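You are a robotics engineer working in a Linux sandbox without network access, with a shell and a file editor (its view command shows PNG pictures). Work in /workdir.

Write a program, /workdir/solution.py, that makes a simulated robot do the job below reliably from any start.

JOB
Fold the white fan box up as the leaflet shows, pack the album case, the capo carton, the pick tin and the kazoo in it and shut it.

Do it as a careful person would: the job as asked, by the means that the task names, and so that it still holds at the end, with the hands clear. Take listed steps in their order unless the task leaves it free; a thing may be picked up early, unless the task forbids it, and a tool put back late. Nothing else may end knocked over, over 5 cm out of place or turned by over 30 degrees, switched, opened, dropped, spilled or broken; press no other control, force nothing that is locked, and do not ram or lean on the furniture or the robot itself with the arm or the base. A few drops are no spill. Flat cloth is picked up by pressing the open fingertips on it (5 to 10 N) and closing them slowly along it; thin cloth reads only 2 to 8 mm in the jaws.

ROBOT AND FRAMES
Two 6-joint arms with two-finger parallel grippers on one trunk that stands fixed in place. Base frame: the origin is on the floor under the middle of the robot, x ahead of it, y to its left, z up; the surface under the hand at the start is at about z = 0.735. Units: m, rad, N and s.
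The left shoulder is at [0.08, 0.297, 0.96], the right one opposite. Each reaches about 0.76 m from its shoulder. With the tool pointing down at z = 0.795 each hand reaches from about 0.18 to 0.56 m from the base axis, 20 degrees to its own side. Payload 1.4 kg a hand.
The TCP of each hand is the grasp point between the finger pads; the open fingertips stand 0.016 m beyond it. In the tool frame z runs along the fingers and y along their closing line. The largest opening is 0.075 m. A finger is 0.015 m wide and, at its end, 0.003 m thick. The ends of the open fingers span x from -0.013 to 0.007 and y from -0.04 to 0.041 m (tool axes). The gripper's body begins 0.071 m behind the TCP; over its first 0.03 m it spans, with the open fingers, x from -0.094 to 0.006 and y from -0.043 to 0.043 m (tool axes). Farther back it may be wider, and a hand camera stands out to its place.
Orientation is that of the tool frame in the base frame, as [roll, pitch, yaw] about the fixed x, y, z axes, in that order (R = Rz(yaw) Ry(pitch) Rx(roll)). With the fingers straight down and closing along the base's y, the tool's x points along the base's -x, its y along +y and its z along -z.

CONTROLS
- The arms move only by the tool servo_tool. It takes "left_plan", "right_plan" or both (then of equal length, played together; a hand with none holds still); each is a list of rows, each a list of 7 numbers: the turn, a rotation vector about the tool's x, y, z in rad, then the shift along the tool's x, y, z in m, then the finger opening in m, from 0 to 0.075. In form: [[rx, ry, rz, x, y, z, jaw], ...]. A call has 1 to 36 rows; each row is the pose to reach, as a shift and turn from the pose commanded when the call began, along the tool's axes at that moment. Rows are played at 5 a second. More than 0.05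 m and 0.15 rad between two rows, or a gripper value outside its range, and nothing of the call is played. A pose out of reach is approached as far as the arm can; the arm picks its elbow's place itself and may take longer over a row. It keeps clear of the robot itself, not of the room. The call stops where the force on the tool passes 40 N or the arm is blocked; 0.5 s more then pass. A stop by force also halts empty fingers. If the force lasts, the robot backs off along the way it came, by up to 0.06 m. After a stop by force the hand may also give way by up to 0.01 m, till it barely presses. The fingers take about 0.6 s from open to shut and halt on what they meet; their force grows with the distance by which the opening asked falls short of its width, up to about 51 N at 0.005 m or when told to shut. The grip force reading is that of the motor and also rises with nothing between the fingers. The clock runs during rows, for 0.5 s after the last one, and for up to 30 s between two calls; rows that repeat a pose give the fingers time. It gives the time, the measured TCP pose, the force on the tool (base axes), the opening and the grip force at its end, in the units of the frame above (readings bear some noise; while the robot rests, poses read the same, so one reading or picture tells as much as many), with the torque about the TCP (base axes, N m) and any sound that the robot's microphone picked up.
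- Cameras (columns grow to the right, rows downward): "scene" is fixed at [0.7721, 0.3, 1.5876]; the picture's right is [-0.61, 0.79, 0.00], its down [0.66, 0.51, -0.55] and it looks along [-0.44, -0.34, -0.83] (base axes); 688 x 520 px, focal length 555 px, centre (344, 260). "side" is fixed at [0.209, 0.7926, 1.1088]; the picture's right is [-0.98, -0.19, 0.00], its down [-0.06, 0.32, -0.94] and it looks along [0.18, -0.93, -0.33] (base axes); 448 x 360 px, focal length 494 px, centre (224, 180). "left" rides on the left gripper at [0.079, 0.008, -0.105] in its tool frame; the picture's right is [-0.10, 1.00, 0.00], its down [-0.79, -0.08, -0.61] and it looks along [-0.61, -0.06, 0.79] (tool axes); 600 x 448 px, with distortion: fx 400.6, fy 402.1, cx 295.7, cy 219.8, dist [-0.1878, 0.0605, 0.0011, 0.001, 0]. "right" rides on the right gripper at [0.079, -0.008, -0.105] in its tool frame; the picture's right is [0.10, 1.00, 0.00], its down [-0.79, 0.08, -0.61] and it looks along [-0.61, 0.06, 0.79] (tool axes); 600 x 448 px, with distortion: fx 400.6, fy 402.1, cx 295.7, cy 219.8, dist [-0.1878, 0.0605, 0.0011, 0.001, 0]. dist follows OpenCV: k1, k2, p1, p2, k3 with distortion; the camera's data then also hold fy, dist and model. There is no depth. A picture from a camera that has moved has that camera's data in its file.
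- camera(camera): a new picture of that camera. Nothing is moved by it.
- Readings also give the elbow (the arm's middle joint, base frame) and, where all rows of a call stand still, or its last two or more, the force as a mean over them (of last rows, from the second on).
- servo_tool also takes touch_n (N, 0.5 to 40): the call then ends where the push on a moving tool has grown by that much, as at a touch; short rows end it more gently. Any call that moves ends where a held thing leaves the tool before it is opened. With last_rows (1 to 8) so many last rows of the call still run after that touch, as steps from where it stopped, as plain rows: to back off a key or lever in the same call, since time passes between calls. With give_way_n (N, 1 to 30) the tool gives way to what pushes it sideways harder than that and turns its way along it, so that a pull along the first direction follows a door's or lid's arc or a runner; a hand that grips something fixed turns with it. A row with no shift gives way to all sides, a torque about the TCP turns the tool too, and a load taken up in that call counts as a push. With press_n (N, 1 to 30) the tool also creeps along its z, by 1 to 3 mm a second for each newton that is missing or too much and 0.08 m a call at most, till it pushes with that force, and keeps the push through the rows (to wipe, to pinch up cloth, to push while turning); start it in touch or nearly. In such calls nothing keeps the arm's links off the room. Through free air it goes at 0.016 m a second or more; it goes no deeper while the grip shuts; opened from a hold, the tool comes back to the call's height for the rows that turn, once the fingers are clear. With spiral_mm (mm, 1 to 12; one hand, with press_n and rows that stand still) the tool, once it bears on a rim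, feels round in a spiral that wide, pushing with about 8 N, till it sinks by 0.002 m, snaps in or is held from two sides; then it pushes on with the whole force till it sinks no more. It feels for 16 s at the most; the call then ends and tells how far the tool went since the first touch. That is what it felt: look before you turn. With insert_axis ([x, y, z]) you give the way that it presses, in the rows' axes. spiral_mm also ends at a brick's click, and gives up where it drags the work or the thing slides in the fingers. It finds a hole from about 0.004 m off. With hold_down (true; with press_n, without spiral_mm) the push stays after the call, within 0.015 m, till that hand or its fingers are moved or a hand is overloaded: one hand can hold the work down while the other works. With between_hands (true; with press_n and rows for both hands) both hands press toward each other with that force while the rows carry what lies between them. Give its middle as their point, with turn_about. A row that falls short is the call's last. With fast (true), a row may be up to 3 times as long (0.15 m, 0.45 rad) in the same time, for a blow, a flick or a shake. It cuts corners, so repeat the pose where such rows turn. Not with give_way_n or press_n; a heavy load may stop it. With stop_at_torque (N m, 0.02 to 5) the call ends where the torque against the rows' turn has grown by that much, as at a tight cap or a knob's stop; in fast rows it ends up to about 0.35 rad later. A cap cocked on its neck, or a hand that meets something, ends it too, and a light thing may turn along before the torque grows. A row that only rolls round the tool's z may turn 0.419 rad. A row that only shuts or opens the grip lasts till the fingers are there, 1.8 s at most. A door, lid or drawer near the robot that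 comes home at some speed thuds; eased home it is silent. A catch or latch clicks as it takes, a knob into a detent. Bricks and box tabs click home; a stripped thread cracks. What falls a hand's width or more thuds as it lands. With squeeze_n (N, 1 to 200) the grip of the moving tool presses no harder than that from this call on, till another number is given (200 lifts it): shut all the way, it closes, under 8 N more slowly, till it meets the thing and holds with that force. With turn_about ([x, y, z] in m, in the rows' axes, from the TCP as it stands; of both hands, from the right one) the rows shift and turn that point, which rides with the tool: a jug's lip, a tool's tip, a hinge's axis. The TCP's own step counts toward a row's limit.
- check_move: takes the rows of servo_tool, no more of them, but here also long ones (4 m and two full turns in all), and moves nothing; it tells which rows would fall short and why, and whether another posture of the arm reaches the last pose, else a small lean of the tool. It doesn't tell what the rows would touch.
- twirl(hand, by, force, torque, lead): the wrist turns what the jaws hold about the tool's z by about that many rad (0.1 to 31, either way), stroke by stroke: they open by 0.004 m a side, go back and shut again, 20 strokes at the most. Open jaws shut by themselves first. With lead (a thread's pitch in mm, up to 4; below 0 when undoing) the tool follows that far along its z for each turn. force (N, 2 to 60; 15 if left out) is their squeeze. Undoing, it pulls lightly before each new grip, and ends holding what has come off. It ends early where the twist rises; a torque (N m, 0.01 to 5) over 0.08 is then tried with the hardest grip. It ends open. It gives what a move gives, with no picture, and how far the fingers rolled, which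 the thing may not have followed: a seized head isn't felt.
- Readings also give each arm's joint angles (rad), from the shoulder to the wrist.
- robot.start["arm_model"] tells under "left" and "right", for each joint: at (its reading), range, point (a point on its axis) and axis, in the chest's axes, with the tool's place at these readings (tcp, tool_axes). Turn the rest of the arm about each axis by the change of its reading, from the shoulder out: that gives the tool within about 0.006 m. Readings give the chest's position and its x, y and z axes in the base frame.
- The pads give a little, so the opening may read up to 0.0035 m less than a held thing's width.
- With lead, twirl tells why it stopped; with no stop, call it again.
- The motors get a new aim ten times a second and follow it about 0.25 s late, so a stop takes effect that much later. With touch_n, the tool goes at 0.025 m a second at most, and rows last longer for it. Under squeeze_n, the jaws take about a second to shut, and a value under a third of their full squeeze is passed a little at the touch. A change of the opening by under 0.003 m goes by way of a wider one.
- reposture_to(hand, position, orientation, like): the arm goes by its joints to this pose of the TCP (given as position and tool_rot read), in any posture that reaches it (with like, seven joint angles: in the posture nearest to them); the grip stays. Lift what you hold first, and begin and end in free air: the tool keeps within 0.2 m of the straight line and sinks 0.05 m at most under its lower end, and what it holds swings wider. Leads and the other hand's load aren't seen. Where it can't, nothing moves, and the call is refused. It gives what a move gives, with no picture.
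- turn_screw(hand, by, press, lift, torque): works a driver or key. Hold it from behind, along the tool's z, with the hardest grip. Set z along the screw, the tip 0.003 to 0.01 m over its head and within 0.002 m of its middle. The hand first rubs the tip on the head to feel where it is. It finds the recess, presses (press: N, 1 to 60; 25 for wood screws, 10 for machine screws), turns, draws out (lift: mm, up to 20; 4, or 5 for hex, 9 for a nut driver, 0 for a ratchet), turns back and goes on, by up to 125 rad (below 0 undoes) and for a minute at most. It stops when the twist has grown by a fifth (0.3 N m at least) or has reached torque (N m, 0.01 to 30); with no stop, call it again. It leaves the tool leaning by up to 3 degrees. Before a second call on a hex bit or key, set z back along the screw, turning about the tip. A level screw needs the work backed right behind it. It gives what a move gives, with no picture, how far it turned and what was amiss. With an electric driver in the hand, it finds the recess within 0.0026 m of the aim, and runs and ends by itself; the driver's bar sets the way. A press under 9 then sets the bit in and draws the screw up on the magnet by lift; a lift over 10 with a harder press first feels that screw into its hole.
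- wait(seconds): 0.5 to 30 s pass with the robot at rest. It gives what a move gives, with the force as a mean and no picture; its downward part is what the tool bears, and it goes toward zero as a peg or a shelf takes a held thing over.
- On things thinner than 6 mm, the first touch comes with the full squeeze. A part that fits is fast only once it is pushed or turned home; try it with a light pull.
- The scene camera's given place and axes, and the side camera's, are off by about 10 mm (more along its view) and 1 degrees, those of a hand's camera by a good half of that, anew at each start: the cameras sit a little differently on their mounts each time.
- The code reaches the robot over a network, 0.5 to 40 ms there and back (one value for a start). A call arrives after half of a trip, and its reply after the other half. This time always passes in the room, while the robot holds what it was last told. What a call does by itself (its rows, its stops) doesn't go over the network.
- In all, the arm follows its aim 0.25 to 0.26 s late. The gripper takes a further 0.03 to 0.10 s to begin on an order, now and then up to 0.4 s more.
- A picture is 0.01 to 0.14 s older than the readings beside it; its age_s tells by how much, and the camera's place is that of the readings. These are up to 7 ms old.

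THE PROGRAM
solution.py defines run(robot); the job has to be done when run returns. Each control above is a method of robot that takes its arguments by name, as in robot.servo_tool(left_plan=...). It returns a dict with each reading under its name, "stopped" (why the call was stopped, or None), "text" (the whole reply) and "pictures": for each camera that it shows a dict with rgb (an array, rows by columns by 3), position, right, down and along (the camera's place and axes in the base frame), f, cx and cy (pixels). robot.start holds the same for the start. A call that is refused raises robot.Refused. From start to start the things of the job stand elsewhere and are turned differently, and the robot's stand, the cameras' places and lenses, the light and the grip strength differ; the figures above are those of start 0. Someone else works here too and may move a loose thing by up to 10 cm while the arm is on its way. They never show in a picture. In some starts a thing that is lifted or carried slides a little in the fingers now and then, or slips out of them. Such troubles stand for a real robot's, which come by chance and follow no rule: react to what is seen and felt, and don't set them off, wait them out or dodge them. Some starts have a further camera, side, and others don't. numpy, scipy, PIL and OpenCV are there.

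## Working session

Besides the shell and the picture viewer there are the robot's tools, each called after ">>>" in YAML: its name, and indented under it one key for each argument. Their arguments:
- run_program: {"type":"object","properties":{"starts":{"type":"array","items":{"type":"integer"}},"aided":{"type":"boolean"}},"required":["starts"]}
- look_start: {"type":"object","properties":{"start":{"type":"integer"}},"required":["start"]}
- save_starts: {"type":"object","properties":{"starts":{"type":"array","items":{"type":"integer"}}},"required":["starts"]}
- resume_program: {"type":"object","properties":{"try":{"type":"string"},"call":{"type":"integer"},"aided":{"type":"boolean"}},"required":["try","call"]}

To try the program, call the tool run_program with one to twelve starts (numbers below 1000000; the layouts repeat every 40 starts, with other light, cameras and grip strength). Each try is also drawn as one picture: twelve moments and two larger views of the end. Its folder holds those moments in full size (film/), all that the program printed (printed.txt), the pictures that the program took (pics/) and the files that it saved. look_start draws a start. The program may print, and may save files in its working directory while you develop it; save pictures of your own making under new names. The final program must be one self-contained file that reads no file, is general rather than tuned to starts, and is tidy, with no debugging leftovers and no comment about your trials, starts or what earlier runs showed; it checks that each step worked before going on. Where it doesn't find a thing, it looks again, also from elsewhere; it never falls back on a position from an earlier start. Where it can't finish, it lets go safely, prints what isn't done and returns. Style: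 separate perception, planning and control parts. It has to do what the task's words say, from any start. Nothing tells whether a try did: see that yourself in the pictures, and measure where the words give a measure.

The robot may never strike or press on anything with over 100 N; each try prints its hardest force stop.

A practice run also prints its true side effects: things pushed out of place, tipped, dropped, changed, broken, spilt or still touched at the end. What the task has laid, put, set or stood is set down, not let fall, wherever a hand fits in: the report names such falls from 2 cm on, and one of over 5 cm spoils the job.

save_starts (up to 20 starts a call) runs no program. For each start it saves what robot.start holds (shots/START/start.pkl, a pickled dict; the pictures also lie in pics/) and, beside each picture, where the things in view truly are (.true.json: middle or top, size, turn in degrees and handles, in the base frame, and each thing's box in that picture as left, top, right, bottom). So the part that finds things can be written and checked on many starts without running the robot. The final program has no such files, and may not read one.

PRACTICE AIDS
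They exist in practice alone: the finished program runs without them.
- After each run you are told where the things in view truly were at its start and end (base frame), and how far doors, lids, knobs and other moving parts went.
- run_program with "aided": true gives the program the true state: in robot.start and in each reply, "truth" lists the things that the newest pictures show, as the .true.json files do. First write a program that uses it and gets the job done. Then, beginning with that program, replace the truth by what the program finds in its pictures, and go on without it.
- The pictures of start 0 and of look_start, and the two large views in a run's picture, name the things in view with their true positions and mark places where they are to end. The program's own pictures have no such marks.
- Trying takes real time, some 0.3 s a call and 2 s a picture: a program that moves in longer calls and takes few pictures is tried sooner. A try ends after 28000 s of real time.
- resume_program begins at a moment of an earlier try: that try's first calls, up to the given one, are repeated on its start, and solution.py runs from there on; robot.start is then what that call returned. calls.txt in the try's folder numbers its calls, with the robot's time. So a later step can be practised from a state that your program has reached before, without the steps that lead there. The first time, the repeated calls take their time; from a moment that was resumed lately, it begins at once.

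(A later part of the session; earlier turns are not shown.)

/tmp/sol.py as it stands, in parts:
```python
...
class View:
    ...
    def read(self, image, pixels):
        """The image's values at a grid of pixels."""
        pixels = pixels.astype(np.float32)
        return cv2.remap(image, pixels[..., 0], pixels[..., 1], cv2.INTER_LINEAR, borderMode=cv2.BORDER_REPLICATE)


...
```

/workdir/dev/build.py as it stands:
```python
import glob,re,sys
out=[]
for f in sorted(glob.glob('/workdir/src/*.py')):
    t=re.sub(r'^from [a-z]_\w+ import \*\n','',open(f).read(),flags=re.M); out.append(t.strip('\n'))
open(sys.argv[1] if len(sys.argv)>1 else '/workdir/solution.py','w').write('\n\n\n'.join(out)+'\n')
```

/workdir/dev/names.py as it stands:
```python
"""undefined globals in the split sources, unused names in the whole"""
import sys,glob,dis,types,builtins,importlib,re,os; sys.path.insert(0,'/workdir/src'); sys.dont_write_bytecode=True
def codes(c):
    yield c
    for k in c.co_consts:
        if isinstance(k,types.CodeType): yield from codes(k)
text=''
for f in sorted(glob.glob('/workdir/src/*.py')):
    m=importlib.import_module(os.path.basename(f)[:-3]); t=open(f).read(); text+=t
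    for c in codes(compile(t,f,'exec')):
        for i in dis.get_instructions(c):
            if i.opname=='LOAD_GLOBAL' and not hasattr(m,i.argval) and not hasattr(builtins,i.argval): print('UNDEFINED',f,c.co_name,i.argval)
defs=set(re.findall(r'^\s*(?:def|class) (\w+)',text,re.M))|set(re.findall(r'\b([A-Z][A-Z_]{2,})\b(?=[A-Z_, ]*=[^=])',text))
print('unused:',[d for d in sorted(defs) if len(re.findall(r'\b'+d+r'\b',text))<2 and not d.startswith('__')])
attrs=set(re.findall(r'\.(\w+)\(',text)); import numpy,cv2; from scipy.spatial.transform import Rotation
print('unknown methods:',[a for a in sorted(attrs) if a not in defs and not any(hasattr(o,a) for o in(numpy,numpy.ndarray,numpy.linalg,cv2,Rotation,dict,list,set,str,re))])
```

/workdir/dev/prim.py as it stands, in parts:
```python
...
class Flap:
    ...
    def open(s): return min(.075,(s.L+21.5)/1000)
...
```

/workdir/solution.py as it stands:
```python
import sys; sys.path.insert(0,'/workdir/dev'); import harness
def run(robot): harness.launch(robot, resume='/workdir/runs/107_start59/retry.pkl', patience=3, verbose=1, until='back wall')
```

```bash
cd /workdir && python dev/wrap.py; python dev/names.py; python dev/build.py && cp solution.py dev/built_111.py && python -c "import ast;ast.parse(open('solution.py').read())" && wc -l solution.py
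```

```text
unused: ['run']
unknown methods: ['camera', 'default_rng', 'group', 'product', 'reposture_to', 'servo_tool', 'standard_normal']
3623 solution.py
```

>>> run_program:
  starts: [120,121,122,123,124,125,126,127,128,129,130,131]

```text
start 120: the program ran to its end; ended at 1052 s after 421 calls; force stops 0; side effects: none; picture: runs/111_start120/film.png
truly, at the start (base frame, m): white fan box middle [0.335, -0.064, 0.736], turned -172.0 degrees; album case middle [0.357, 0.255, 0.754], turned -84.0 degrees; white fan box inside top [0.335, -0.066, 0.738], turned -172.0 degrees; capo carton middle [0.432, 0.265, 0.755], turned -81.0 degrees; pick tin middle [0.279, 0.245, 0.753], turned -87.0 degrees; kazoo middle [0.501, 0.274, 0.756], turned -86.0 degrees; white fan box right side middle [0.218, -0.081, 0.736], turned to 0.0 degrees (shut 90.0, open 0.0); white fan box front wall middle [0.32, 0.043, 0.736], turned to -0.0 degrees (shut 90.0, open 0.0); white fan box right front ear middle [0.203, 0.026, 0.736], turned to -0.0 degrees (shut 90.0, open 0.0); white fan box wall top middle [0.316, 0.073, 0.736], turned to -0.0 degrees (shut 90.0, open 0.0); white fan box inner wall middle [0.312, 0.102, 0.736], turned to 0.0 degrees (shut 90.0, open 0.0); white fan box back wall middle [0.35, -0.171, 0.736], turned to -0.0 degrees (shut 90.0, open 0.0); white fan box right back ear middle [0.233, -0.187, 0.736], turned to 0.0 degrees (shut 90.0, open 0.0); goods board middle [0.39, 0.259, 0.739], turned -82.0 degrees; white fan box left side middle [0.452, -0.048, 0.736], turned to 0.0 degrees (shut 90.0, open 0.0); white fan box left front ear middle [0.437, 0.059, 0.736], turned to -0.0 degrees (shut 90.0, open 0.0)
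truly, at the end (base frame, m): white fan box middle [0.491, 0.008, 0.736], turned 161.0 degrees; album case middle [0.437, -0.01, 0.748], turned -112.0 degrees; white fan box inside top [0.49, 0.007, 0.738], turned 161.0 degrees; capo carton middle [0.476, 0.047, 0.749], turned -18.0 degrees; pick tin middle [0.491, -0.035, 0.747], turned -106.0 degrees; kazoo middle [0.543, -0.017, 0.75], turned -112.0 degrees; goods board middle [0.39, 0.259, 0.739], turned -82.0 degrees; white fan box right side middle [0.404, 0.038, 0.763], turned to 89.7 degrees (shut 90.0, open 0.0); white fan box wall top middle [0.516, 0.082, 0.79], turned to 84.6 degrees (shut 90.0, open 0.0); white fan box right lid wing middle [0.408, 0.033, 0.768], turned to 91.6 degrees (shut 90.0, open 0.0); white fan box right back ear middle [0.406, -0.045, 0.763], turned to 89.5 degrees (shut 90.0, open 0.0); white fan box back wall middle [0.463, -0.07, 0.763], turned to 87.6 degrees (shut 90.0, open 0.0); white fan box front wall middle [0.518, 0.085, 0.763], turned to 89.5 degrees (shut 90.0, open 0.0)
truly, parts that move: white fan box right side turns from 90 (shut) to 0 (open) degrees: 0 at the start, 0 to 130.5 on the way, 89.7 at the end; white fan box front wall turns from 90 (shut) to 0 (open) degrees: -0 at the start, -0.6 to 90.7 on the way, 89.5 at the end; white fan box right front ear turns from 90 (shut) to 0 (open) degrees: -0 at the start, -0 to 143.5 on the way, 89.9 at the end; white fan box wall top turns from 90 (shut) to 0 (open) degrees: -0 at the start, -0.1 to 106.4 on the way, 84.6 at the end; white fan box inner wall turns from 90 (shut) to 0 (open) degrees: 0 at the start, 0 to 108.8 on the way, 94.6 at the end; white fan box back wall turns from 90 (shut) to 0 (open)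 degrees: -0 at the start, -0.3 to 90.5 on the way, 87.6 at the end; white fan box right back ear turns from 90 (shut) to 0 (open) degrees: 0 at the start, -0.2 to 147.9 on the way, 89.5 at the end; white fan box left side turns from 90 (shut) to 0 (open) degrees: 0 at the start, -0.1 to 135.1 on the way, 89.7 at the end
The box is folded, packed and shut.

start 121: the program ran to its end; ended at 1144 s after 461 calls; force stops 0; side effects: none; picture: runs/111_start121/film.png
truly, at the start (base frame, m): white fan box middle [0.456, -0.089, 0.736], turned -164.0 degrees; album case middle [0.408, 0.247, 0.754], turned -84.0 degrees; white fan box inside top [0.456, -0.09, 0.738], turned -164.0 degrees; capo carton middle [0.483, 0.257, 0.755], turned -81.0 degrees; pick tin middle [0.33, 0.238, 0.753], turned -87.0 degrees; kazoo middle [0.553, 0.265, 0.756], turned -87.0 degrees; white fan box right front ear middle [0.312, -0.019, 0.736], turned to -0.0 degrees (shut 90.0, open 0.0); white fan box right side middle [0.342, -0.122, 0.736], turned to 0.0 degrees (shut 90.0, open 0.0); white fan box front wall middle [0.426, 0.015, 0.736], turned to -0.0 degrees (shut 90.0, open 0.0); goods board middle [0.442, 0.252, 0.739], turned -83.0 degrees; white fan box wall top middle [0.417, 0.044, 0.736], turned to -0.0 degrees (shut 90.0, open 0.0); white fan box inner wall middle [0.409, 0.072, 0.736], turned to -0.0 degrees (shut 90.0, open 0.0); white fan box right back ear middle [0.373, -0.225, 0.736], turned to 0.0 degrees (shut 90.0, open 0.0); white fan box back wall middle [0.486, -0.193, 0.736], turned to -0.0 degrees (shut 90.0, open 0.0); white fan box left front ear middle [0.539, 0.047, 0.736], turned to -0.0 degrees (shut 90.0, open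 0.0); white fan box left side middle [0.569, -0.056, 0.736], turned to 0.0 degrees (shut 90.0, open 0.0)
truly, at the end (base frame, m): white fan box middle [0.371, -0.01, 0.736], turned 173.0 degrees; album case middle [0.323, -0.041, 0.748], turned -98.0 degrees; white fan box inside top [0.371, -0.012, 0.738], turned 173.0 degrees; capo carton middle [0.353, 0.025, 0.749], turned -7.0 degrees; pick tin middle [0.379, -0.049, 0.747], turned -97.0 degrees; kazoo middle [0.426, -0.026, 0.75], turned -97.0 degrees; goods board middle [0.442, 0.252, 0.739], turned -83.0 degrees; white fan box back wall middle [0.361, -0.092, 0.763], turned to 87.6 degrees (shut 90.0, open 0.0); white fan box right back ear middle [0.3, -0.08, 0.763], turned to 89.5 degrees (shut 90.0, open 0.0); white fan box right front ear middle [0.318, 0.075, 0.763], turned to 89.6 degrees (shut 90.0, open 0.0); white fan box left back ear middle [0.423, -0.095, 0.763], turned to 89.5 degrees (shut 90.0, open 0.0); white fan box wall top middle [0.38, 0.068, 0.79], turned to 81.0 degrees (shut 90.0, open 0.0); white fan box front wall middle [0.38, 0.071, 0.763], turned to 89.5 degrees (shut 90.0, open 0.0); white fan box inner wall middle [0.38, 0.064, 0.764], turned to 98.1 degrees (shut 90.0, open 0.0); white fan box lid flap middle [0.379, 0.06, 0.768], turned to 87.4 degrees (shut 90.0, open 0.0); white fan box lid middle [0.37, -0.017, 0.79], turned to 92.3 degrees (shut 90.0, open 0.0)
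truly, parts that move: white fan box right front ear turns from 90 (shut) to 0 (open) degrees: -0 at the start, -0 to 139.3 on the way, 89.6 at the end; white fan box right side turns from 90 (shut) to 0 (open) degrees: 0 at the start, 0 to 128.1 on the way, 89.5 at the end; white fan box front wall turns from 90 (shut) to 0 (open) degrees: -0 at the start, -1.4 to 90.5 on the way, 89.5 at the end; white fan box wall top turns from 90 (shut) to 0 (open) degrees: -0 at the start, -0.2 to 107.9 on the way, 81 at the end; white fan box inner wall turns from 90 (shut) to 0 (open) degrees: -0 at the start, -0 to 107.9 on the way, 98.1 at the end; white fan box right back ear turns from 90 (shut) to 0 (open) degrees: 0 at the start, -0.3 to 150.6 on the way, 89.5 at the end; white fan box back wall turns from 90 (shut) to 0 (open) degrees: -0 at the start, -2.1 to 90.5 on the way, 87.6 at the end; white fan box left front ear turns from 90 (shut) to 0 (open) degrees: -0 at the start, -4.2 to 138.3 on the way, 89.6 at the end
The box is folded, packed and shut.

start 122: the program ran to its end; ended at 1124 s after 457 calls; force stops 1, the hardest at 40 N; side effects: none; picture: runs/111_start122/film.png
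truly, at the start (base frame, m): white fan box middle [0.492, -0.147, 0.736], turned -147.0 degrees; album case middle [0.506, 0.22, 0.754], turned -91.0 degrees; white fan box inside top [0.493, -0.148, 0.738], turned -147.0 degrees; capo carton middle [0.582, 0.22, 0.755], turned -88.0 degrees; pick tin middle [0.428, 0.22, 0.753], turned -95.0 degrees; kazoo middle [0.652, 0.22, 0.756], turned -94.0 degrees; white fan box right front ear middle [0.334, -0.122, 0.736], turned to -0.0 degrees (shut 90.0, open 0.0); white fan box right side middle [0.393, -0.212, 0.736], turned to 0.0 degrees (shut 90.0, open 0.0); white fan box front wall middle [0.433, -0.056, 0.736], turned to -0.0 degrees (shut 90.0, open 0.0); white fan box wall top middle [0.416, -0.031, 0.736], turned to -0.0 degrees (shut 90.0, open 0.0); white fan box inner wall middle [0.4, -0.007, 0.736], turned to -0.0 degrees (shut 90.0, open 0.0); white fan box right back ear middle [0.453, -0.301, 0.736], turned to 0.0 degrees (shut 90.0, open 0.0); white fan box left front ear middle [0.532, 0.008, 0.736], turned to -0.0 degrees (shut 90.0, open 0.0); white fan box back wall middle [0.552, -0.237, 0.736], turned to -0.0 degrees (shut 90.0, open 0.0); white fan box left side middle [0.591, -0.082, 0.736], turned to 0.0 degrees (shut 90.0, open 0.0); white fan box right lid wing middle [0.52, -0.385, 0.736], turned to 0.0 degrees (shut 90.0, open 0.0)
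truly, at the end (base frame, m): white fan box middle [0.481, -0.042, 0.736], turned 171.0 degrees; album case middle [0.432, -0.071, 0.748], turned -101.0 degrees; white fan box inside top [0.481, -0.044, 0.738], turned 171.0 degrees; capo carton middle [0.471, -0.008, 0.749], turned -10.0 degrees; pick tin middle [0.489, -0.082, 0.747], turned -97.0 degrees; kazoo middle [0.537, -0.066, 0.75], turned 83.0 degrees; white fan box right back ear middle [0.407, -0.11, 0.763], turned to 89.5 degrees (shut 90.0, open 0.0); white fan box back wall middle [0.468, -0.124, 0.763], turned to 87.7 degrees (shut 90.0, open 0.0); goods board middle [0.54, 0.22, 0.739], turned -90.0 degrees; white fan box left back ear middle [0.53, -0.13, 0.763], turned to 89.5 degrees (shut 90.0, open 0.0); white fan box right lid wing middle [0.395, -0.033, 0.768], turned to 91.0 degrees (shut 90.0, open 0.0); white fan box right side middle [0.391, -0.028, 0.763], turned to 89.7 degrees (shut 90.0, open 0.0)
truly, parts that move: white fan box right front ear turns from 90 (shut) to 0 (open) degrees: -0 at the start, -0.2 to 143.3 on the way, 89.6 at the end; white fan box right side turns from 90 (shut) to 0 (open) degrees: 0 at the start, 0 to 129.6 on the way, 89.7 at the end; white fan box front wall turns from 90 (shut) to 0 (open) degrees: -0 at the start, -0.1 to 90.7 on the way, 89.5 at the end; white fan box wall top turns from 90 (shut) to 0 (open) degrees: -0 at the start, -0.1 to 108.9 on the way, 80.7 at the end; white fan box inner wall turns from 90 (shut) to 0 (open) degrees: -0 at the start, -0 to 108.9 on the way, 98.4 at the end; white fan box right back ear turns from 90 (shut) to 0 (open) degrees: 0 at the start, -0.3 to 152.6 on the way, 89.5 at the end; white fan box left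 front ear turns from 90 (shut) to 0 (open) degrees: -0 at the start, -3.8 to 136.6 on the way, 89.6 at the end; white fan box back wall turns from 90 (shut) to 0 (open) degrees: -0 at the start, -0.3 to 90.5 on the way, 87.7 at the end
The box is folded, packed and shut.

start 123: the program ran to its end; ended at 1085 s after 449 calls; force stops 1, the hardest at 40 N; side effects: none; picture: runs/111_start123/film.png
truly, at the start (base frame, m): white fan box middle [0.347, -0.075, 0.736], turned 145.0 degrees; album case middle [0.359, 0.218, 0.754], turned -88.0 degrees; white fan box inside top [0.346, -0.076, 0.738], turned 145.0 degrees; capo carton middle [0.434, 0.222, 0.755], turned -85.0 degrees; pick tin middle [0.281, 0.213, 0.753], turned -91.0 degrees; kazoo middle [0.504, 0.227, 0.756], turned -91.0 degrees; white fan box back wall middle [0.285, -0.163, 0.736], turned to -0.0 degrees (shut 90.0, open 0.0); white fan box right side middle [0.251, -0.007, 0.736], turned to 0.0 degrees (shut 90.0, open 0.0); white fan box left side middle [0.444, -0.143, 0.736], turned to -0.0 degrees (shut 90.0, open 0.0); white fan box right back ear middle [0.189, -0.095, 0.736], turned to 0.0 degrees (shut 90.0, open 0.0); white fan box front wall middle [0.41, 0.014, 0.736], turned to -0.0 degrees (shut 90.0, open 0.0); white fan box left back ear middle [0.382, -0.23, 0.736], turned to 0.0 degrees (shut 90.0, open 0.0); white fan box wall top middle [0.427, 0.038, 0.736], turned to -0.0 degrees (shut 90.0, open 0.0); goods board middle [0.393, 0.22, 0.739], turned -87.0 degrees; white fan box right front ear middle [0.313, 0.081, 0.736], turned to -0.0 degrees (shut 90.0, open 0.0); white fan box lid middle [0.226, -0.247, 0.736], turned to -0.0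 degrees (shut 90.0, open 0.0)
truly, at the end (base frame, m): white fan box middle [0.41, -0.15, 0.736], turned 179.0 degrees; album case middle [0.366, -0.185, 0.748], turned -92.0 degrees; white fan box inside top [0.41, -0.152, 0.738], turned 179.0 degrees; capo carton middle [0.396, -0.119, 0.749], turned -1.0 degrees; pick tin middle [0.425, -0.192, 0.747], turned -90.0 degrees; kazoo middle [0.472, -0.162, 0.75], turned -92.0 degrees; white fan box right back ear middle [0.346, -0.227, 0.763], turned to 89.6 degrees (shut 90.0, open 0.0); white fan box back wall middle [0.408, -0.232, 0.763], turned to 90.0 degrees (shut 90.0, open 0.0); white fan box right lid wing middle [0.324, -0.15, 0.766], turned to 90.5 degrees (shut 90.0, open 0.0); white fan box right side middle [0.319, -0.148, 0.763], turned to 89.5 degrees (shut 90.0, open 0.0); white fan box lid middle [0.41, -0.155, 0.786], turned to 92.4 degrees (shut 90.0, open 0.0); white fan box left back ear middle [0.471, -0.23, 0.763], turned to 89.6 degrees (shut 90.0, open 0.0); goods board middle [0.392, 0.222, 0.739], turned -87.0 degrees; white fan box left lid wing middle [0.497, -0.155, 0.766], turned to 91.6 degrees (shut 90.0, open 0.0); white fan box left side middle [0.502, -0.152, 0.763], turned to 89.5 degrees (shut 90.0, open 0.0); white fan box wall top middle [0.412, -0.072, 0.79], turned to 82.7 degrees (shut 90.0, open 0.0)
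truly, parts that move: white fan box back wall turns from 90 (shut) to 0 (open) degrees: -0 at the start, -0.3 to 90.5 on the way, 90 at the end; white fan box right side turns from 90 (shut) to 0 (open) degrees: 0 at the start, 0 to 128.1 on the way, 89.5 at the end; white fan box left side turns from 90 (shut) to 0 (open) degrees: -0 at the start, -0 to 129.5 on the way, 89.5 at the end; white fan box right back ear turns from 90 (shut) to 0 (open) degrees: 0 at the start, -0.4 to 147.2 on the way, 89.6 at the end; white fan box front wall turns from 90 (shut) to 0 (open) degrees: -0 at the start, -0.5 to 90.9 on the way, 89.5 at the end; white fan box left back ear turns from 90 (shut) to 0 (open) degrees: 0 at the start, 0 to 148.8 on the way, 89.6 at the end; white fan box wall top turns from 90 (shut) to 0 (open) degrees: -0 at the start, -0.2 to 107.6 on the way, 82.7 at the end; white fan box right front ear turns from 90 (shut) to 0 (open) degrees: -0 at the start, -0 to 141.9 on the way, 89.6 at the end
The box is folded, packed and shut.

start 124: the program ran to its end; ended at 1046 s after 421 calls; force stops 0; side effects: none; picture: runs/111_start124/film.png
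truly, at the start (base frame, m): white fan box middle [0.381, -0.185, 0.736], turned 138.0 degrees; album case middle [0.356, 0.17, 0.754], turned -91.0 degrees; white fan box inside top [0.38, -0.186, 0.738], turned 138.0 degrees; capo carton middle [0.432, 0.17, 0.755], turned -88.0 degrees; pick tin middle [0.278, 0.17, 0.753], turned -95.0 degrees; kazoo middle [0.502, 0.17, 0.756], turned -94.0 degrees; goods board middle [0.39, 0.17, 0.739], turned -90.0 degrees; white fan box right side middle [0.293, -0.106, 0.736], turned to 0.0 degrees (shut 90.0, open 0.0); white fan box right front ear middle [0.365, -0.026, 0.736], turned to -0.0 degrees (shut 90.0, open 0.0); white fan box right back ear middle [0.221, -0.186, 0.736], turned to 0.0 degrees (shut 90.0, open 0.0); white fan box back wall middle [0.309, -0.266, 0.736], turned to -0.0 degrees (shut 90.0, open 0.0); white fan box front wall middle [0.453, -0.104, 0.736], turned to -0.0 degrees (shut 90.0, open 0.0); white fan box wall top middle [0.473, -0.082, 0.736], turned to -0.0 degrees (shut 90.0, open 0.0); white fan box inner wall middle [0.493, -0.06, 0.736], turned to 0.0 degrees (shut 90.0, open 0.0); white fan box right lid wing middle [0.158, -0.273, 0.736], turned to 0.0 degrees (shut 90.0, open 0.0); white fan box left side middle [0.469, -0.263, 0.736], turned to -0.0 degrees (shut 90.0, open 0.0)
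truly, at the end (base frame, m): white fan box middle [0.403, -0.093, 0.736], turned -179.0 degrees; album case middle [0.356, -0.129, 0.748], turned -93.0 degrees; white fan box inside top [0.403, -0.095, 0.738], turned -179.0 degrees; capo carton middle [0.38, -0.06, 0.749], turned 1.0 degrees; pick tin middle [0.416, -0.128, 0.747], turned -88.0 degrees; kazoo middle [0.46, -0.1, 0.75], turned -88.0 degrees; white fan box right back ear middle [0.342, -0.173, 0.763], turned to 89.6 degrees (shut 90.0, open 0.0); white fan box back wall middle [0.405, -0.175, 0.763], turned to 89.9 degrees (shut 90.0, open 0.0); goods board middle [0.39, 0.17, 0.739], turned -90.0 degrees; white fan box left back ear middle [0.467, -0.171, 0.763], turned to 89.6 degrees (shut 90.0, open 0.0); white fan box right lid wing middle [0.317, -0.097, 0.766], turned to 92.3 degrees (shut 90.0, open 0.0); white fan box right side middle [0.312, -0.095, 0.763], turned to 89.5 degrees (shut 90.0, open 0.0); white fan box lid middle [0.403, -0.098, 0.786], turned to 92.4 degrees (shut 90.0, open 0.0); white fan box left lid wing middle [0.489, -0.094, 0.766], turned to 92.6 degrees (shut 90.0, open 0.0); white fan box left side middle [0.495, -0.092, 0.763], turned to 89.5 degrees (shut 90.0, open 0.0); white fan box right front ear middle [0.34, -0.016, 0.763], turned to 89.6 degrees (shut 90.0, open 0.0)
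truly, parts that move: white fan box right side turns from 90 (shut) to 0 (open) degrees: 0 at the start, 0 to 127.7 on the way, 89.5 at the end; white fan box right front ear turns from 90 (shut) to 0 (open) degrees: -0 at the start, -0.1 to 142.6 on the way, 89.6 at the end; white fan box right back ear turns from 90 (shut) to 0 (open) degrees: 0 at the start, -0.2 to 151.2 on the way, 89.6 at the end; white fan box back wall turns from 90 (shut) to 0 (open) degrees: -0 at the start, -0.1 to 90.5 on the way, 89.9 at the end; white fan box front wall turns from 90 (shut) to 0 (open) degrees: -0 at the start, -0.4 to 90.5 on the way, 89.5 at the end; white fan box wall top turns from 90 (shut) to 0 (open) degrees: -0 at the start, -0.1 to 107.9 on the way, 82.8 at the end; white fan box inner wall turns from 90 (shut) to 0 (open) degrees: 0 at the start, 0 to 108.8 on the way, 96.4 at the end; white fan box right lid wing turns from 90 (shut) to 0 (open) degrees: 0 at the start, 0 to 156.7 on the way, 92.3 at the end
The box is folded, packed and shut.

start 125: the program ran to its end; ended at 1103 s after 439 calls; force stops 0; side effects: none; picture: runs/111_start125/film.png
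truly, at the start (base frame, m): white fan box middle [0.381, -0.148, 0.736], turned -152.0 degrees; album case middle [0.356, 0.17, 0.754], turned -91.0 degrees; white fan box inside top [0.381, -0.149, 0.738], turned -152.0 degrees; capo carton middle [0.432, 0.17, 0.755], turned -88.0 degrees; pick tin middle [0.278, 0.17, 0.753], turned -95.0 degrees; kazoo middle [0.502, 0.17, 0.756], turned -94.0 degrees; white fan box front wall middle [0.329, -0.053, 0.736], turned to -0.0 degrees (shut 90.0, open 0.0); white fan box wall top middle [0.315, -0.026, 0.736], turned to -0.0 degrees (shut 90.0, open 0.0); white fan box inner wall middle [0.301, -0.001, 0.736], turned to -0.0 degrees (shut 90.0, open 0.0); white fan box right front ear middle [0.226, -0.11, 0.736], turned to -0.0 degrees (shut 90.0, open 0.0); goods board middle [0.39, 0.17, 0.739], turned -90.0 degrees; white fan box right side middle [0.277, -0.204, 0.736], turned to 0.0 degrees (shut 90.0, open 0.0); white fan box left front ear middle [0.433, 0.003, 0.736], turned to -0.0 degrees (shut 90.0, open 0.0); white fan box left side middle [0.484, -0.092, 0.736], turned to 0.0 degrees (shut 90.0, open 0.0); white fan box back wall middle [0.432, -0.243, 0.736], turned to -0.0 degrees (shut 90.0, open 0.0); white fan box right back ear middle [0.328, -0.299, 0.736], turned to 0.0 degrees (shut 90.0, open 0.0)
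truly, at the end (base frame, m): white fan box middle [0.398, -0.101, 0.736], turned -180.0 degrees; album case middle [0.35, -0.137, 0.748], turned -92.0 degrees; white fan box inside top [0.398, -0.103, 0.738], turned -180.0 degrees; capo carton middle [0.375, -0.069, 0.749], turned 1.0 degrees; pick tin middle [0.411, -0.137, 0.747], turned -89.0 degrees; kazoo middle [0.456, -0.105, 0.75], turned -90.0 degrees; white fan box right back ear middle [0.336, -0.18, 0.763], turned to 89.6 degrees (shut 90.0, open 0.0); white fan box back wall middle [0.398, -0.183, 0.763], turned to 90.0 degrees (shut 90.0, open 0.0); goods board middle [0.39, 0.17, 0.739], turned -90.0 degrees; white fan box left back ear middle [0.461, -0.179, 0.763], turned to 89.6 degrees (shut 90.0, open 0.0); white fan box right lid wing middle [0.311, -0.104, 0.766], turned to 91.6 degrees (shut 90.0, open 0.0); white fan box right side middle [0.306, -0.102, 0.763], turned to 89.5 degrees (shut 90.0, open 0.0); white fan box lid middle [0.398, -0.106, 0.786], turned to 92.4 degrees (shut 90.0, open 0.0); white fan box left lid wing middle [0.484, -0.103, 0.766], turned to 92.7 degrees (shut 90.0, open 0.0); white fan box left side middle [0.49, -0.1, 0.763], turned to 89.5 degrees (shut 90.0, open 0.0); white fan box right front ear middle [0.335, -0.023, 0.763], turned to 89.6 degrees (shut 90.0, open 0.0)
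truly, parts that move: white fan box front wall turns from 90 (shut) to 0 (open) degrees: -0 at the start, -0.5 to 90.5 on the way, 89.5 at the end; white fan box wall top turns from 90 (shut) to 0 (open) degrees: -0 at the start, -0.1 to 105.3 on the way, 82.1 at the end; white fan box inner wall turns from 90 (shut) to 0 (open) degrees: -0 at the start, -0.1 to 98.9 on the way, 97.1 at the end; white fan box right front ear turns from 90 (shut) to 0 (open) degrees: -0 at the start, -0.6 to 135.5 on the way, 89.6 at the end; white fan box right side turns from 90 (shut) to 0 (open) degrees: 0 at the start, 0 to 129.7 on the way, 89.5 at the end; white fan box left front ear turns from 90 (shut) to 0 (open) degrees: -0 at the start, -0.1 to 135.7 on the way, 89.6 at the end; white fan box left side turns from 90 (shut) to 0 (open) degrees: 0 at the start, 0 to 131.4 on the way, 89.5 at the end; white fan box back wall turns from 90 (shut) to 0 (open) degrees: -0 at the start, -0.2 to 90.5 on the way, 90 at the end
The box is folded, packed and shut.

start 126: the program ran to its end; ended at 1070 s after 429 calls; force stops 1, the hardest at 40 N; side effects: none; picture: runs/111_start126/film.png
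truly, at the start (base frame, m): white fan box middle [0.452, -0.175, 0.736], turned -179.0 degrees; album case middle [0.406, 0.12, 0.754], turned -91.0 degrees; white fan box inside top [0.452, -0.177, 0.738], turned -179.0 degrees; capo carton middle [0.482, 0.12, 0.755], turned -88.0 degrees; pick tin middle [0.328, 0.12, 0.753], turned -95.0 degrees; kazoo middle [0.552, 0.12, 0.756], turned -94.0 degrees; white fan box right side middle [0.334, -0.178, 0.736], turned to 0.0 degrees (shut 90.0, open 0.0); white fan box right front ear middle [0.332, -0.071, 0.736], turned to -0.0 degrees (shut 90.0, open 0.0); white fan box right back ear middle [0.337, -0.286, 0.736], turned to 0.0 degrees (shut 90.0, open 0.0); white fan box front wall middle [0.45, -0.067, 0.736], turned to -0.0 degrees (shut 90.0, open 0.0); white fan box back wall middle [0.455, -0.284, 0.736], turned to -0.0 degrees (shut 90.0, open 0.0); white fan box wall top middle [0.449, -0.037, 0.736], turned to -0.0 degrees (shut 90.0, open 0.0); white fan box inner wall middle [0.448, -0.008, 0.736], turned to -0.0 degrees (shut 90.0, open 0.0); white fan box right lid wing middle [0.35, -0.392, 0.736], turned to 0.0 degrees (shut 90.0, open 0.0); white fan box lid middle [0.457, -0.387, 0.736], turned to 0.0 degrees (shut 90.0, open 0.0); white fan box left side middle [0.57, -0.173, 0.736], turned to 0.0 degrees (shut 90.0, open 0.0)
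truly, at the end (base frame, m): white fan box middle [0.394, -0.135, 0.736], turned -177.0 degrees; album case middle [0.354, -0.173, 0.748], turned -88.0 degrees; white fan box inside top [0.394, -0.136, 0.738], turned -177.0 degrees; capo carton middle [0.377, -0.106, 0.749], turned 3.0 degrees; pick tin middle [0.409, -0.179, 0.747], turned -88.0 degrees; kazoo middle [0.452, -0.133, 0.75], turned -89.0 degrees; white fan box right back ear middle [0.336, -0.216, 0.763], turned to 89.5 degrees (shut 90.0, open 0.0); white fan box back wall middle [0.398, -0.217, 0.763], turned to 87.6 degrees (shut 90.0, open 0.0); white fan box right lid wing middle [0.307, -0.143, 0.769], turned to 90.7 degrees (shut 90.0, open 0.0); white fan box right side middle [0.302, -0.14, 0.763], turned to 89.5 degrees (shut 90.0, open 0.0); white fan box lid middle [0.394, -0.142, 0.789], turned to 92.6 degrees (shut 90.0, open 0.0); white fan box left back ear middle [0.46, -0.209, 0.763], turned to 89.5 degrees (shut 90.0, open 0.0); white fan box left lid wing middle [0.48, -0.134, 0.769], turned to 92.0 degrees (shut 90.0, open 0.0); white fan box left side middle [0.485, -0.13, 0.763], turned to 89.5 degrees (shut 90.0, open 0.0); white fan box right front ear middle [0.327, -0.06, 0.763], turned to 89.6 degrees (shut 90.0, open 0.0); white fan box wall top middle [0.389, -0.056, 0.79], turned to 83.9 degrees (shut 90.0, open 0.0)
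truly, parts that move: white fan box right side turns from 90 (shut) to 0 (open) degrees: 0 at the start, 0 to 130.1 on the way, 89.5 at the end; white fan box right front ear turns from 90 (shut) to 0 (open) degrees: -0 at the start, -0 to 138.7 on the way, 89.6 at the end; white fan box right back ear turns from 90 (shut) to 0 (open) degrees: 0 at the start, -0.2 to 145.1 on the way, 89.5 at the end; white fan box front wall turns from 90 (shut) to 0 (open) degrees: -0 at the start, -0.7 to 90.5 on the way, 89.5 at the end; white fan box back wall turns from 90 (shut) to 0 (open) degrees: -0 at the start, -0.4 to 90.5 on the way, 87.6 at the end; white fan box wall top turns from 90 (shut) to 0 (open) degrees: -0 at the start, -0.2 to 108 on the way, 83.9 at the end; white fan box inner wall turns from 90 (shut) to 0 (open) degrees: -0 at the start, -0 to 98.7 on the way, 95.3 at the end; white fan box right lid wing turns from 90 (shut) to 0 (open) degrees: 0 at the start, 0 to 153.4 on the way, 90.7 at the end
The box is folded, packed and shut.

start 127: the program ran to its end; ended at 1183 s after 476 calls; force stops 0; side effects: none; picture: runs/111_start127/film.png
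truly, at the start (base frame, m): white fan box middle [0.314, -0.117, 0.736], turned 173.0 degrees; album case middle [0.305, 0.184, 0.754], turned -87.0 degrees; white fan box inside top [0.313, -0.119, 0.738], turned 173.0 degrees; capo carton middle [0.381, 0.19, 0.755], turned -84.0 degrees; pick tin middle [0.227, 0.177, 0.753], turned -90.0 degrees; kazoo middle [0.451, 0.196, 0.756], turned -89.0 degrees; goods board middle [0.339, 0.187, 0.739], turned -85.0 degrees; white fan box front wall middle [0.327, -0.01, 0.736], turned to -0.0 degrees (shut 90.0, open 0.0); white fan box right side middle [0.196, -0.102, 0.736], turned to 0.0 degrees (shut 90.0, open 0.0); white fan box right front ear middle [0.21, 0.004, 0.736], turned to -0.0 degrees (shut 90.0, open 0.0); white fan box inner wall middle [0.335, 0.049, 0.736], turned to -0.0 degrees (shut 90.0, open 0.0); white fan box wall top middle [0.331, 0.02, 0.736], turned to -0.0 degrees (shut 90.0, open 0.0); white fan box back wall middle [0.3, -0.225, 0.736], turned to -0.0 degrees (shut 90.0, open 0.0); white fan box left side middle [0.431, -0.132, 0.736], turned to 0.0 degrees (shut 90.0, open 0.0); white fan box left front ear middle [0.444, -0.026, 0.736], turned to -0.0 degrees (shut 90.0, open 0.0); white fan box right back ear middle [0.183, -0.209, 0.736], turned to 0.0 degrees (shut 90.0, open 0.0)
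truly, at the end (base frame, m): white fan box middle [0.369, -0.027, 0.736], turned 178.0 degrees; album case middle [0.324, -0.062, 0.748], turned -92.0 degrees; white fan box inside top [0.369, -0.029, 0.738], turned 178.0 degrees; capo carton middle [0.347, 0.005, 0.749], turned -1.0 degrees; pick tin middle [0.384, -0.061, 0.747], turned -86.0 degrees; kazoo middle [0.429, -0.033, 0.75], turned -91.0 degrees; goods board middle [0.339, 0.187, 0.739], turned -85.0 degrees; white fan box right back ear middle [0.304, -0.104, 0.763], turned to 89.5 degrees (shut 90.0, open 0.0); white fan box back wall middle [0.366, -0.11, 0.763], turned to 87.7 degrees (shut 90.0, open 0.0); white fan box left back ear middle [0.429, -0.108, 0.763], turned to 89.5 degrees (shut 90.0, open 0.0); white fan box wall top middle [0.371, 0.051, 0.79], turned to 84.5 degrees (shut 90.0, open 0.0); white fan box right front ear middle [0.309, 0.053, 0.763], turned to 89.6 degrees (shut 90.0, open 0.0); white fan box front wall middle [0.371, 0.055, 0.763], turned to 89.5 degrees (shut 90.0, open 0.0); white fan box inner wall middle [0.371, 0.047, 0.764], turned to 94.7 degrees (shut 90.0, open 0.0); white fan box lid middle [0.369, -0.034, 0.787], turned to 94.2 degrees (shut 90.0, open 0.0); white fan box lid flap middle [0.371, 0.043, 0.762], turned to 85.6 degrees (shut 90.0, open 0.0)
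truly, parts that move: white fan box front wall turns from 90 (shut) to 0 (open) degrees: -0 at the start, -0.4 to 91 on the way, 89.5 at the end; white fan box right side turns from 90 (shut) to 0 (open) degrees: 0 at the start, 0 to 127.3 on the way, 89.7 at the end; white fan box right front ear turns from 90 (shut) to 0 (open) degrees: -0 at the start, -0.3 to 143.5 on the way, 89.6 at the end; white fan box inner wall turns from 90 (shut) to 0 (open) degrees: -0 at the start, -0.1 to 108.9 on the way, 94.7 at the end; white fan box wall top turns from 90 (shut) to 0 (open) degrees: -0 at the start, -0.1 to 107.3 on the way, 84.5 at the end; white fan box back wall turns from 90 (shut) to 0 (open) degrees: -0 at the start, -0.3 to 90.5 on the way, 87.7 at the end; white fan box left side turns from 90 (shut) to 0 (open) degrees: 0 at the start, 0 to 131.5 on the way, 89.7 at the end; white fan box left front ear turns from 90 (shut) to 0 (open) degrees: -0 at the start, -0 to 140.5 on the way, 89.6 at the end
The box is folded, packed and shut.

start 128: the program ran to its end; ended at 1094 s after 449 calls; force stops 2, the hardest at 42 N; side effects: none; picture: runs/111_start128/film.png
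truly, at the start (base frame, m): white fan box middle [0.394, -0.214, 0.736], turned 145.0 degrees; album case middle [0.359, 0.086, 0.754], turned -85.0 degrees; white fan box inside top [0.393, -0.215, 0.738], turned 145.0 degrees; capo carton middle [0.435, 0.095, 0.755], turned -82.0 degrees; pick tin middle [0.282, 0.078, 0.753], turned -88.0 degrees; kazoo middle [0.504, 0.103, 0.756], turned -88.0 degrees; white fan box right side middle [0.297, -0.146, 0.736], turned to 0.0 degrees (shut 90.0, open 0.0); white fan box back wall middle [0.333, -0.303, 0.736], turned to -0.0 degrees (shut 90.0, open 0.0); white fan box front wall middle [0.456, -0.125, 0.736], turned to -0.0 degrees (shut 90.0, open 0.0); white fan box right front ear middle [0.359, -0.058, 0.736], turned to -0.0 degrees (shut 90.0, open 0.0); white fan box wall top middle [0.473, -0.1, 0.736], turned to -0.0 degrees (shut 90.0, open 0.0); white fan box left side middle [0.491, -0.281, 0.736], turned to -0.0 degrees (shut 90.0, open 0.0); white fan box inner wall middle [0.49, -0.076, 0.736], turned to -0.0 degrees (shut 90.0, open 0.0); white fan box left back ear middle [0.43, -0.369, 0.736], turned to 0.0 degrees (shut 90.0, open 0.0); white fan box lid middle [0.274, -0.387, 0.736], turned to 0.0 degrees (shut 90.0, open 0.0); white fan box right lid wing middle [0.184, -0.329, 0.736], turned to 0.0 degrees (shut 90.0, open 0.0)
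truly, at the end (base frame, m): white fan box middle [0.358, -0.131, 0.736], turned -174.0 degrees; album case middle [0.315, -0.17, 0.748], turned -85.0 degrees; white fan box inside top [0.358, -0.132, 0.738], turned -174.0 degrees; capo carton middle [0.328, -0.101, 0.749], turned 7.0 degrees; pick tin middle [0.377, -0.169, 0.747], turned -84.0 degrees; kazoo middle [0.416, -0.133, 0.75], turned -84.0 degrees; white fan box right back ear middle [0.304, -0.215, 0.763], turned to 89.5 degrees (shut 90.0, open 0.0); white fan box back wall middle [0.366, -0.213, 0.763], turned to 87.7 degrees (shut 90.0, open 0.0); white fan box right lid wing middle [0.272, -0.144, 0.768], turned to 91.6 degrees (shut 90.0, open 0.0); white fan box lid middle [0.358, -0.138, 0.789], turned to 93.0 degrees (shut 90.0, open 0.0); white fan box right side middle [0.266, -0.141, 0.763], turned to 89.6 degrees (shut 90.0, open 0.0); white fan box left back ear middle [0.428, -0.202, 0.763], turned to 89.5 degrees (shut 90.0, open 0.0); white fan box left lid wing middle [0.444, -0.125, 0.768], turned to 90.9 degrees (shut 90.0, open 0.0); white fan box left side middle [0.449, -0.121, 0.763], turned to 89.6 degrees (shut 90.0, open 0.0); white fan box right front ear middle [0.287, -0.059, 0.763], turned to 89.6 degrees (shut 90.0, open 0.0); white fan box wall top middle [0.349, -0.053, 0.79], turned to 88.0 degrees (shut 90.0, open 0.0)
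truly, parts that move: white fan box right side turns from 90 (shut) to 0 (open) degrees: 0 at the start, 0 to 128 on the way, 89.6 at the end; white fan box back wall turns from 90 (shut) to 0 (open) degrees: -0 at the start, -0.7 to 90.5 on the way, 87.7 at the end; white fan box front wall turns from 90 (shut) to 0 (open) degrees: -0 at the start, -1.3 to 90.5 on the way, 89.5 at the end; white fan box right front ear turns from 90 (shut) to 0 (open) degrees: -0 at the start, -0.1 to 142.5 on the way, 89.6 at the end; white fan box wall top turns from 90 (shut) to 0 (open) degrees: -0 at the start, -0.1 to 105.6 on the way, 88 at the end; white fan box left side turns from 90 (shut) to 0 (open) degrees: -0 at the start, -0.1 to 131.3 on the way, 89.6 at the end; white fan box inner wall turns from 90 (shut) to 0 (open) degrees: -0 at the start, -0.1 to 109.1 on the way, 91.2 at the end; white fan box left back ear turns from 90 (shut) to 0 (open) degrees: 0 at the start, -0.1 to 150 on the way, 89.5 at the end
The box is folded, packed and shut.

start 129: the program ran to its end; ended at 1181 s after 473 calls; force stops 2, the hardest at 40 N; side effects: none; picture: runs/111_start129/film.png
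truly, at the start (base frame, m): white fan box middle [0.396, -0.139, 0.736], turned -170.0 degrees; album case middle [0.406, 0.27, 0.754], turned -91.0 degrees; white fan box inside top [0.396, -0.14, 0.738], turned -170.0 degrees; capo carton middle [0.482, 0.27, 0.755], turned -88.0 degrees; pick tin middle [0.328, 0.27, 0.753], turned -95.0 degrees; kazoo middle [0.552, 0.27, 0.756], turned -94.0 degrees; white fan box right front ear middle [0.261, -0.053, 0.736], turned to -0.0 degrees (shut 90.0, open 0.0); white fan box wall top middle [0.372, -0.003, 0.736], turned to -0.0 degrees (shut 90.0, open 0.0); white fan box inner wall middle [0.367, 0.026, 0.736], turned to -0.0 degrees (shut 90.0, open 0.0); white fan box front wall middle [0.377, -0.032, 0.736], turned to -0.0 degrees (shut 90.0, open 0.0); white fan box right side middle [0.279, -0.159, 0.736], turned to 0.0 degrees (shut 90.0, open 0.0); goods board middle [0.44, 0.27, 0.739], turned -90.0 degrees; white fan box left front ear middle [0.493, -0.012, 0.736], turned to -0.0 degrees (shut 90.0, open 0.0); white fan box right back ear middle [0.298, -0.265, 0.736], turned to 0.0 degrees (shut 90.0, open 0.0); white fan box left side middle [0.512, -0.118, 0.736], turned to 0.0 degrees (shut 90.0, open 0.0); white fan box back wall middle [0.415, -0.245, 0.736], turned to -0.0 degrees (shut 90.0, open 0.0)
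truly, at the end (base frame, m): white fan box middle [0.496, -0.027, 0.736], turned 159.0 degrees; album case middle [0.444, -0.044, 0.748], turned -111.0 degrees; white fan box inside top [0.496, -0.029, 0.738], turned 159.0 degrees; capo carton middle [0.486, 0.014, 0.749], turned -21.0 degrees; pick tin middle [0.493, -0.069, 0.747], turned -108.0 degrees; kazoo middle [0.546, -0.058, 0.75], turned -110.0 degrees; goods board middle [0.44, 0.27, 0.739], turned -90.0 degrees; white fan box right back ear middle [0.41, -0.078, 0.763], turned to 89.5 degrees (shut 90.0, open 0.0); white fan box back wall middle [0.467, -0.104, 0.763], turned to 87.7 degrees (shut 90.0, open 0.0); white fan box right front ear middle [0.466, 0.068, 0.763], turned to 89.6 degrees (shut 90.0, open 0.0); white fan box left back ear middle [0.526, -0.123, 0.763], turned to 89.5 degrees (shut 90.0, open 0.0)
truly, parts that move: white fan box right front ear turns from 90 (shut) to 0 (open) degrees: -0 at the start, -0 to 147.8 on the way, 89.6 at the end; white fan box wall top turns from 90 (shut) to 0 (open) degrees: -0 at the start, -0.1 to 110 on the way, 81.6 at the end; white fan box inner wall turns from 90 (shut) to 0 (open) degrees: -0 at the start, -0 to 108.7 on the way, 97.5 at the end; white fan box front wall turns from 90 (shut) to 0 (open) degrees: -0 at the start, -0.9 to 90.9 on the way, 89.5 at the end; white fan box right side turns from 90 (shut) to 0 (open) degrees: 0 at the start, 0 to 129.8 on the way, 89.7 at the end; white fan box left front ear turns from 90 (shut) to 0 (open) degrees: -0 at the start, -0.1 to 140.2 on the way, 89.6 at the end; white fan box right back ear turns from 90 (shut) to 0 (open) degrees: 0 at the start, 0 to 150.7 on the way, 89.5 at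 the end; white fan box left side turns from 90 (shut) to 0 (open) degrees: 0 at the start, 0 to 131.3 on the way, 89.7 at the end
The box is folded, packed and shut.

start 130: the program ran to its end; ended at 1103 s after 443 calls; force stops 0; side effects: none; picture: runs/111_start130/film.png
truly, at the start (base frame, m): white fan box middle [0.348, -0.158, 0.736], turned 162.0 degrees; album case middle [0.358, 0.159, 0.754], turned -92.0 degrees; white fan box inside top [0.348, -0.16, 0.738], turned 162.0 degrees; capo carton middle [0.434, 0.157, 0.755], turned -89.0 degrees; pick tin middle [0.28, 0.16, 0.753], turned -95.0 degrees; kazoo middle [0.504, 0.156, 0.756], turned -95.0 degrees; white fan box right side middle [0.236, -0.123, 0.736], turned to 0.0 degrees (shut 90.0, open 0.0); white fan box front wall middle [0.381, -0.055, 0.736], turned to -0.0 degrees (shut 90.0, open 0.0); white fan box right front ear middle [0.268, -0.02, 0.736], turned to -0.0 degrees (shut 90.0, open 0.0); white fan box wall top middle [0.39, -0.026, 0.736], turned to -0.0 degrees (shut 90.0, open 0.0); white fan box back wall middle [0.316, -0.261, 0.736], turned to -0.0 degrees (shut 90.0, open 0.0); white fan box inner wall middle [0.399, 0.002, 0.736], turned to -0.0 degrees (shut 90.0, open 0.0); white fan box right back ear middle [0.203, -0.225, 0.736], turned to 0.0 degrees (shut 90.0, open 0.0); white fan box left side middle [0.461, -0.194, 0.736], turned to 0.0 degrees (shut 90.0, open 0.0); white fan box left front ear middle [0.493, -0.091, 0.736], turned to -0.0 degrees (shut 90.0, open 0.0); white fan box left back ear middle [0.428, -0.296, 0.736], turned to 0.0 degrees (shut 90.0, open 0.0)
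truly, at the end (base frame, m): white fan box middle [0.415, -0.133, 0.736], turned 175.0 degrees; album case middle [0.364, -0.164, 0.748], turned -96.0 degrees; white fan box inside top [0.415, -0.134, 0.738], turned 175.0 degrees; capo carton middle [0.399, -0.098, 0.749], turned -6.0 degrees; pick tin middle [0.425, -0.177, 0.747], turned -92.0 degrees; kazoo middle [0.473, -0.146, 0.75], turned -94.0 degrees; white fan box right back ear middle [0.346, -0.205, 0.763], turned to 89.5 degrees (shut 90.0, open 0.0); white fan box back wall middle [0.407, -0.215, 0.763], turned to 87.6 degrees (shut 90.0, open 0.0); white fan box left back ear middle [0.47, -0.217, 0.763], turned to 89.5 degrees (shut 90.0, open 0.0); white fan box right lid wing middle [0.329, -0.128, 0.768], turned to 91.0 degrees (shut 90.0, open 0.0); white fan box lid middle [0.415, -0.14, 0.789], turned to 92.8 degrees (shut 90.0, open 0.0); white fan box right side middle [0.324, -0.124, 0.763], turned to 89.5 degrees (shut 90.0, open 0.0); goods board middle [0.392, 0.158, 0.739], turned -91.0 degrees; white fan box left lid wing middle [0.501, -0.145, 0.768], turned to 92.2 degrees (shut 90.0, open 0.0); white fan box left side middle [0.507, -0.141, 0.763], turned to 89.5 degrees (shut 90.0, open 0.0); white fan box wall top middle [0.423, -0.055, 0.79], turned to 81.9 degrees (shut 90.0, open 0.0)
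truly, parts that move: white fan box right side turns from 90 (shut) to 0 (open) degrees: 0 at the start, 0 to 128.3 on the way, 89.5 at the end; white fan box front wall turns from 90 (shut) to 0 (open) degrees: -0 at the start, -0.8 to 90.5 on the way, 89.5 at the end; white fan box right front ear turns from 90 (shut) to 0 (open) degrees: -0 at the start, -0 to 142 on the way, 89.6 at the end; white fan box wall top turns from 90 (shut) to 0 (open) degrees: -0 at the start, -0.2 to 108.1 on the way, 81.9 at the end; white fan box back wall turns from 90 (shut) to 0 (open) degrees: -0 at the start, -0.4 to 90.5 on the way, 87.6 at the end; white fan box inner wall turns from 90 (shut) to 0 (open) degrees: -0 at the start, -0.1 to 108.9 on the way, 97.2 at the end; white fan box right back ear turns from 90 (shut) to 0 (open) degrees: 0 at the start, -0.2 to 149.2 on the way, 89.5 at the end; white fan box left side turns from 90 (shut) to 0 (open) degrees: 0 at the start, 0 to 131.4 on the way, 89.5 at the end
The box is folded, packed and shut.

start 131: the program ran to its end; ended at 1196 s after 532 calls; force stops 0; side effects: none; picture: runs/111_start131/film.png
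truly, at the start (base frame, m): white fan box middle [0.35, -0.082, 0.736], turned -161.0 degrees; album case middle [0.306, 0.27, 0.754], turned -91.0 degrees; white fan box inside top [0.351, -0.084, 0.738], turned -161.0 degrees; capo carton middle [0.382, 0.27, 0.755], turned -88.0 degrees; pick tin middle [0.228, 0.27, 0.753], turned -95.0 degrees; kazoo middle [0.452, 0.27, 0.756], turned -94.0 degrees; white fan box front wall middle [0.315, 0.02, 0.736], turned to -0.0 degrees (shut 90.0, open 0.0); white fan box wall top middle [0.305, 0.049, 0.736], turned to -0.0 degrees (shut 90.0, open 0.0); white fan box inner wall middle [0.295, 0.076, 0.736], turned to -0.0 degrees (shut 90.0, open 0.0); white fan box right front ear middle [0.204, -0.019, 0.736], turned to -0.0 degrees (shut 90.0, open 0.0); white fan box right side middle [0.238, -0.121, 0.736], turned to 0.0 degrees (shut 90.0, open 0.0); white fan box left front ear middle [0.427, 0.058, 0.736], turned to -0.0 degrees (shut 90.0, open 0.0); white fan box left side middle [0.462, -0.043, 0.736], turned to 0.0 degrees (shut 90.0, open 0.0); goods board middle [0.34, 0.27, 0.739], turned -90.0 degrees; white fan box back wall middle [0.386, -0.184, 0.736], turned to -0.0 degrees (shut 90.0, open 0.0); white fan box right back ear middle [0.274, -0.222, 0.736], turned to 0.0 degrees (shut 90.0, open 0.0)
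truly, at the end (base frame, m): white fan box middle [0.483, -0.002, 0.736], turned 154.0 degrees; album case middle [0.424, -0.01, 0.748], turned -120.0 degrees; white fan box inside top [0.482, -0.003, 0.738], turned 154.0 degrees; capo carton middle [0.476, 0.041, 0.749], turned -27.0 degrees; pick tin middle [0.474, -0.046, 0.747], turned 67.0 degrees; kazoo middle [0.53, -0.034, 0.75], turned -119.0 degrees; goods board middle [0.34, 0.27, 0.739], turned -90.0 degrees; white fan box back wall middle [0.446, -0.076, 0.763], turned to 87.6 degrees (shut 90.0, open 0.0); white fan box right back ear middle [0.392, -0.044, 0.763], turned to 89.5 degrees (shut 90.0, open 0.0); white fan box left back ear middle [0.504, -0.1, 0.763], turned to 89.5 degrees (shut 90.0, open 0.0); white fan box right side middle [0.401, 0.039, 0.763], turned to 89.7 degrees (shut 90.0, open 0.0); white fan box right lid wing middle [0.404, 0.033, 0.769], turned to 92.1 degrees (shut 90.0, open 0.0); teal band t-shirt middle [0.655, 0.321, 0.771], its own corners (two of the hem, then the upper outer ends) [[0.576, 0.322, 0.737], [0.648, 0.333, 0.737], [0.702, 0.229, 0.736], [0.6, 0.405, 0.736]], the middle of its top edge [0.737, 0.309, 0.74], 19% lying open
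truly, parts that move: white fan box front wall turns from 90 (shut) to 0 (open) degrees: -0 at the start, -0.1 to 90.5 on the way, 89.5 at the end; white fan box wall top turns from 90 (shut) to 0 (open) degrees: -0 at the start, -0.1 to 106.1 on the way, 88 at the end; white fan box inner wall turns from 90 (shut) to 0 (open) degrees: -0 at the start, -0 to 104.4 on the way, 91.3 at the end; white fan box right front ear turns from 90 (shut) to 0 (open) degrees: -0 at the start, -0 to 140.4 on the way, 89.6 at the end; white fan box right side turns from 90 (shut) to 0 (open) degrees: 0 at the start, 0 to 131.4 on the way, 89.7 at the end; white fan box left front ear turns from 90 (shut) to 0 (open) degrees: -0 at the start, -0 to 132.2 on the way, 89.6 at the end; white fan box left side turns from 90 (shut) to 0 (open) degrees: 0 at the start, 0 to 131.2 on the way, 89.7 at the end; white fan box back wall turns from 90 (shut) to 0 (open) degrees: -0 at the start, -0.3 to 90.5 on the way, 87.6 at the end
The box is folded, packed and shut.
```

```bash
cd /workdir; cp dev/built_111.py dev/good_111.py; ls runs/111_start120 runs/111_start120/film; ls runs/111_start120/pics | tail -6; cat runs/111_start120/printed.txt | tail -30
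```

```text
runs/111_start120:
calls.txt
film
film.png
pics
printed.txt
solution.py

runs/111_start120/film:
00_0s.png
01_39s.png
02_89s.png
03_187s.png
04_307s.png
05_426s.png
06_597s.png
07_723s.png
08_793s.png
09_845s.png
10_974s.png
11_1052s.png
438_right.json
438_right.png
454_scene.json
454_scene.png
455_right.json
455_right.png
The box is folded, packed and shut.
```

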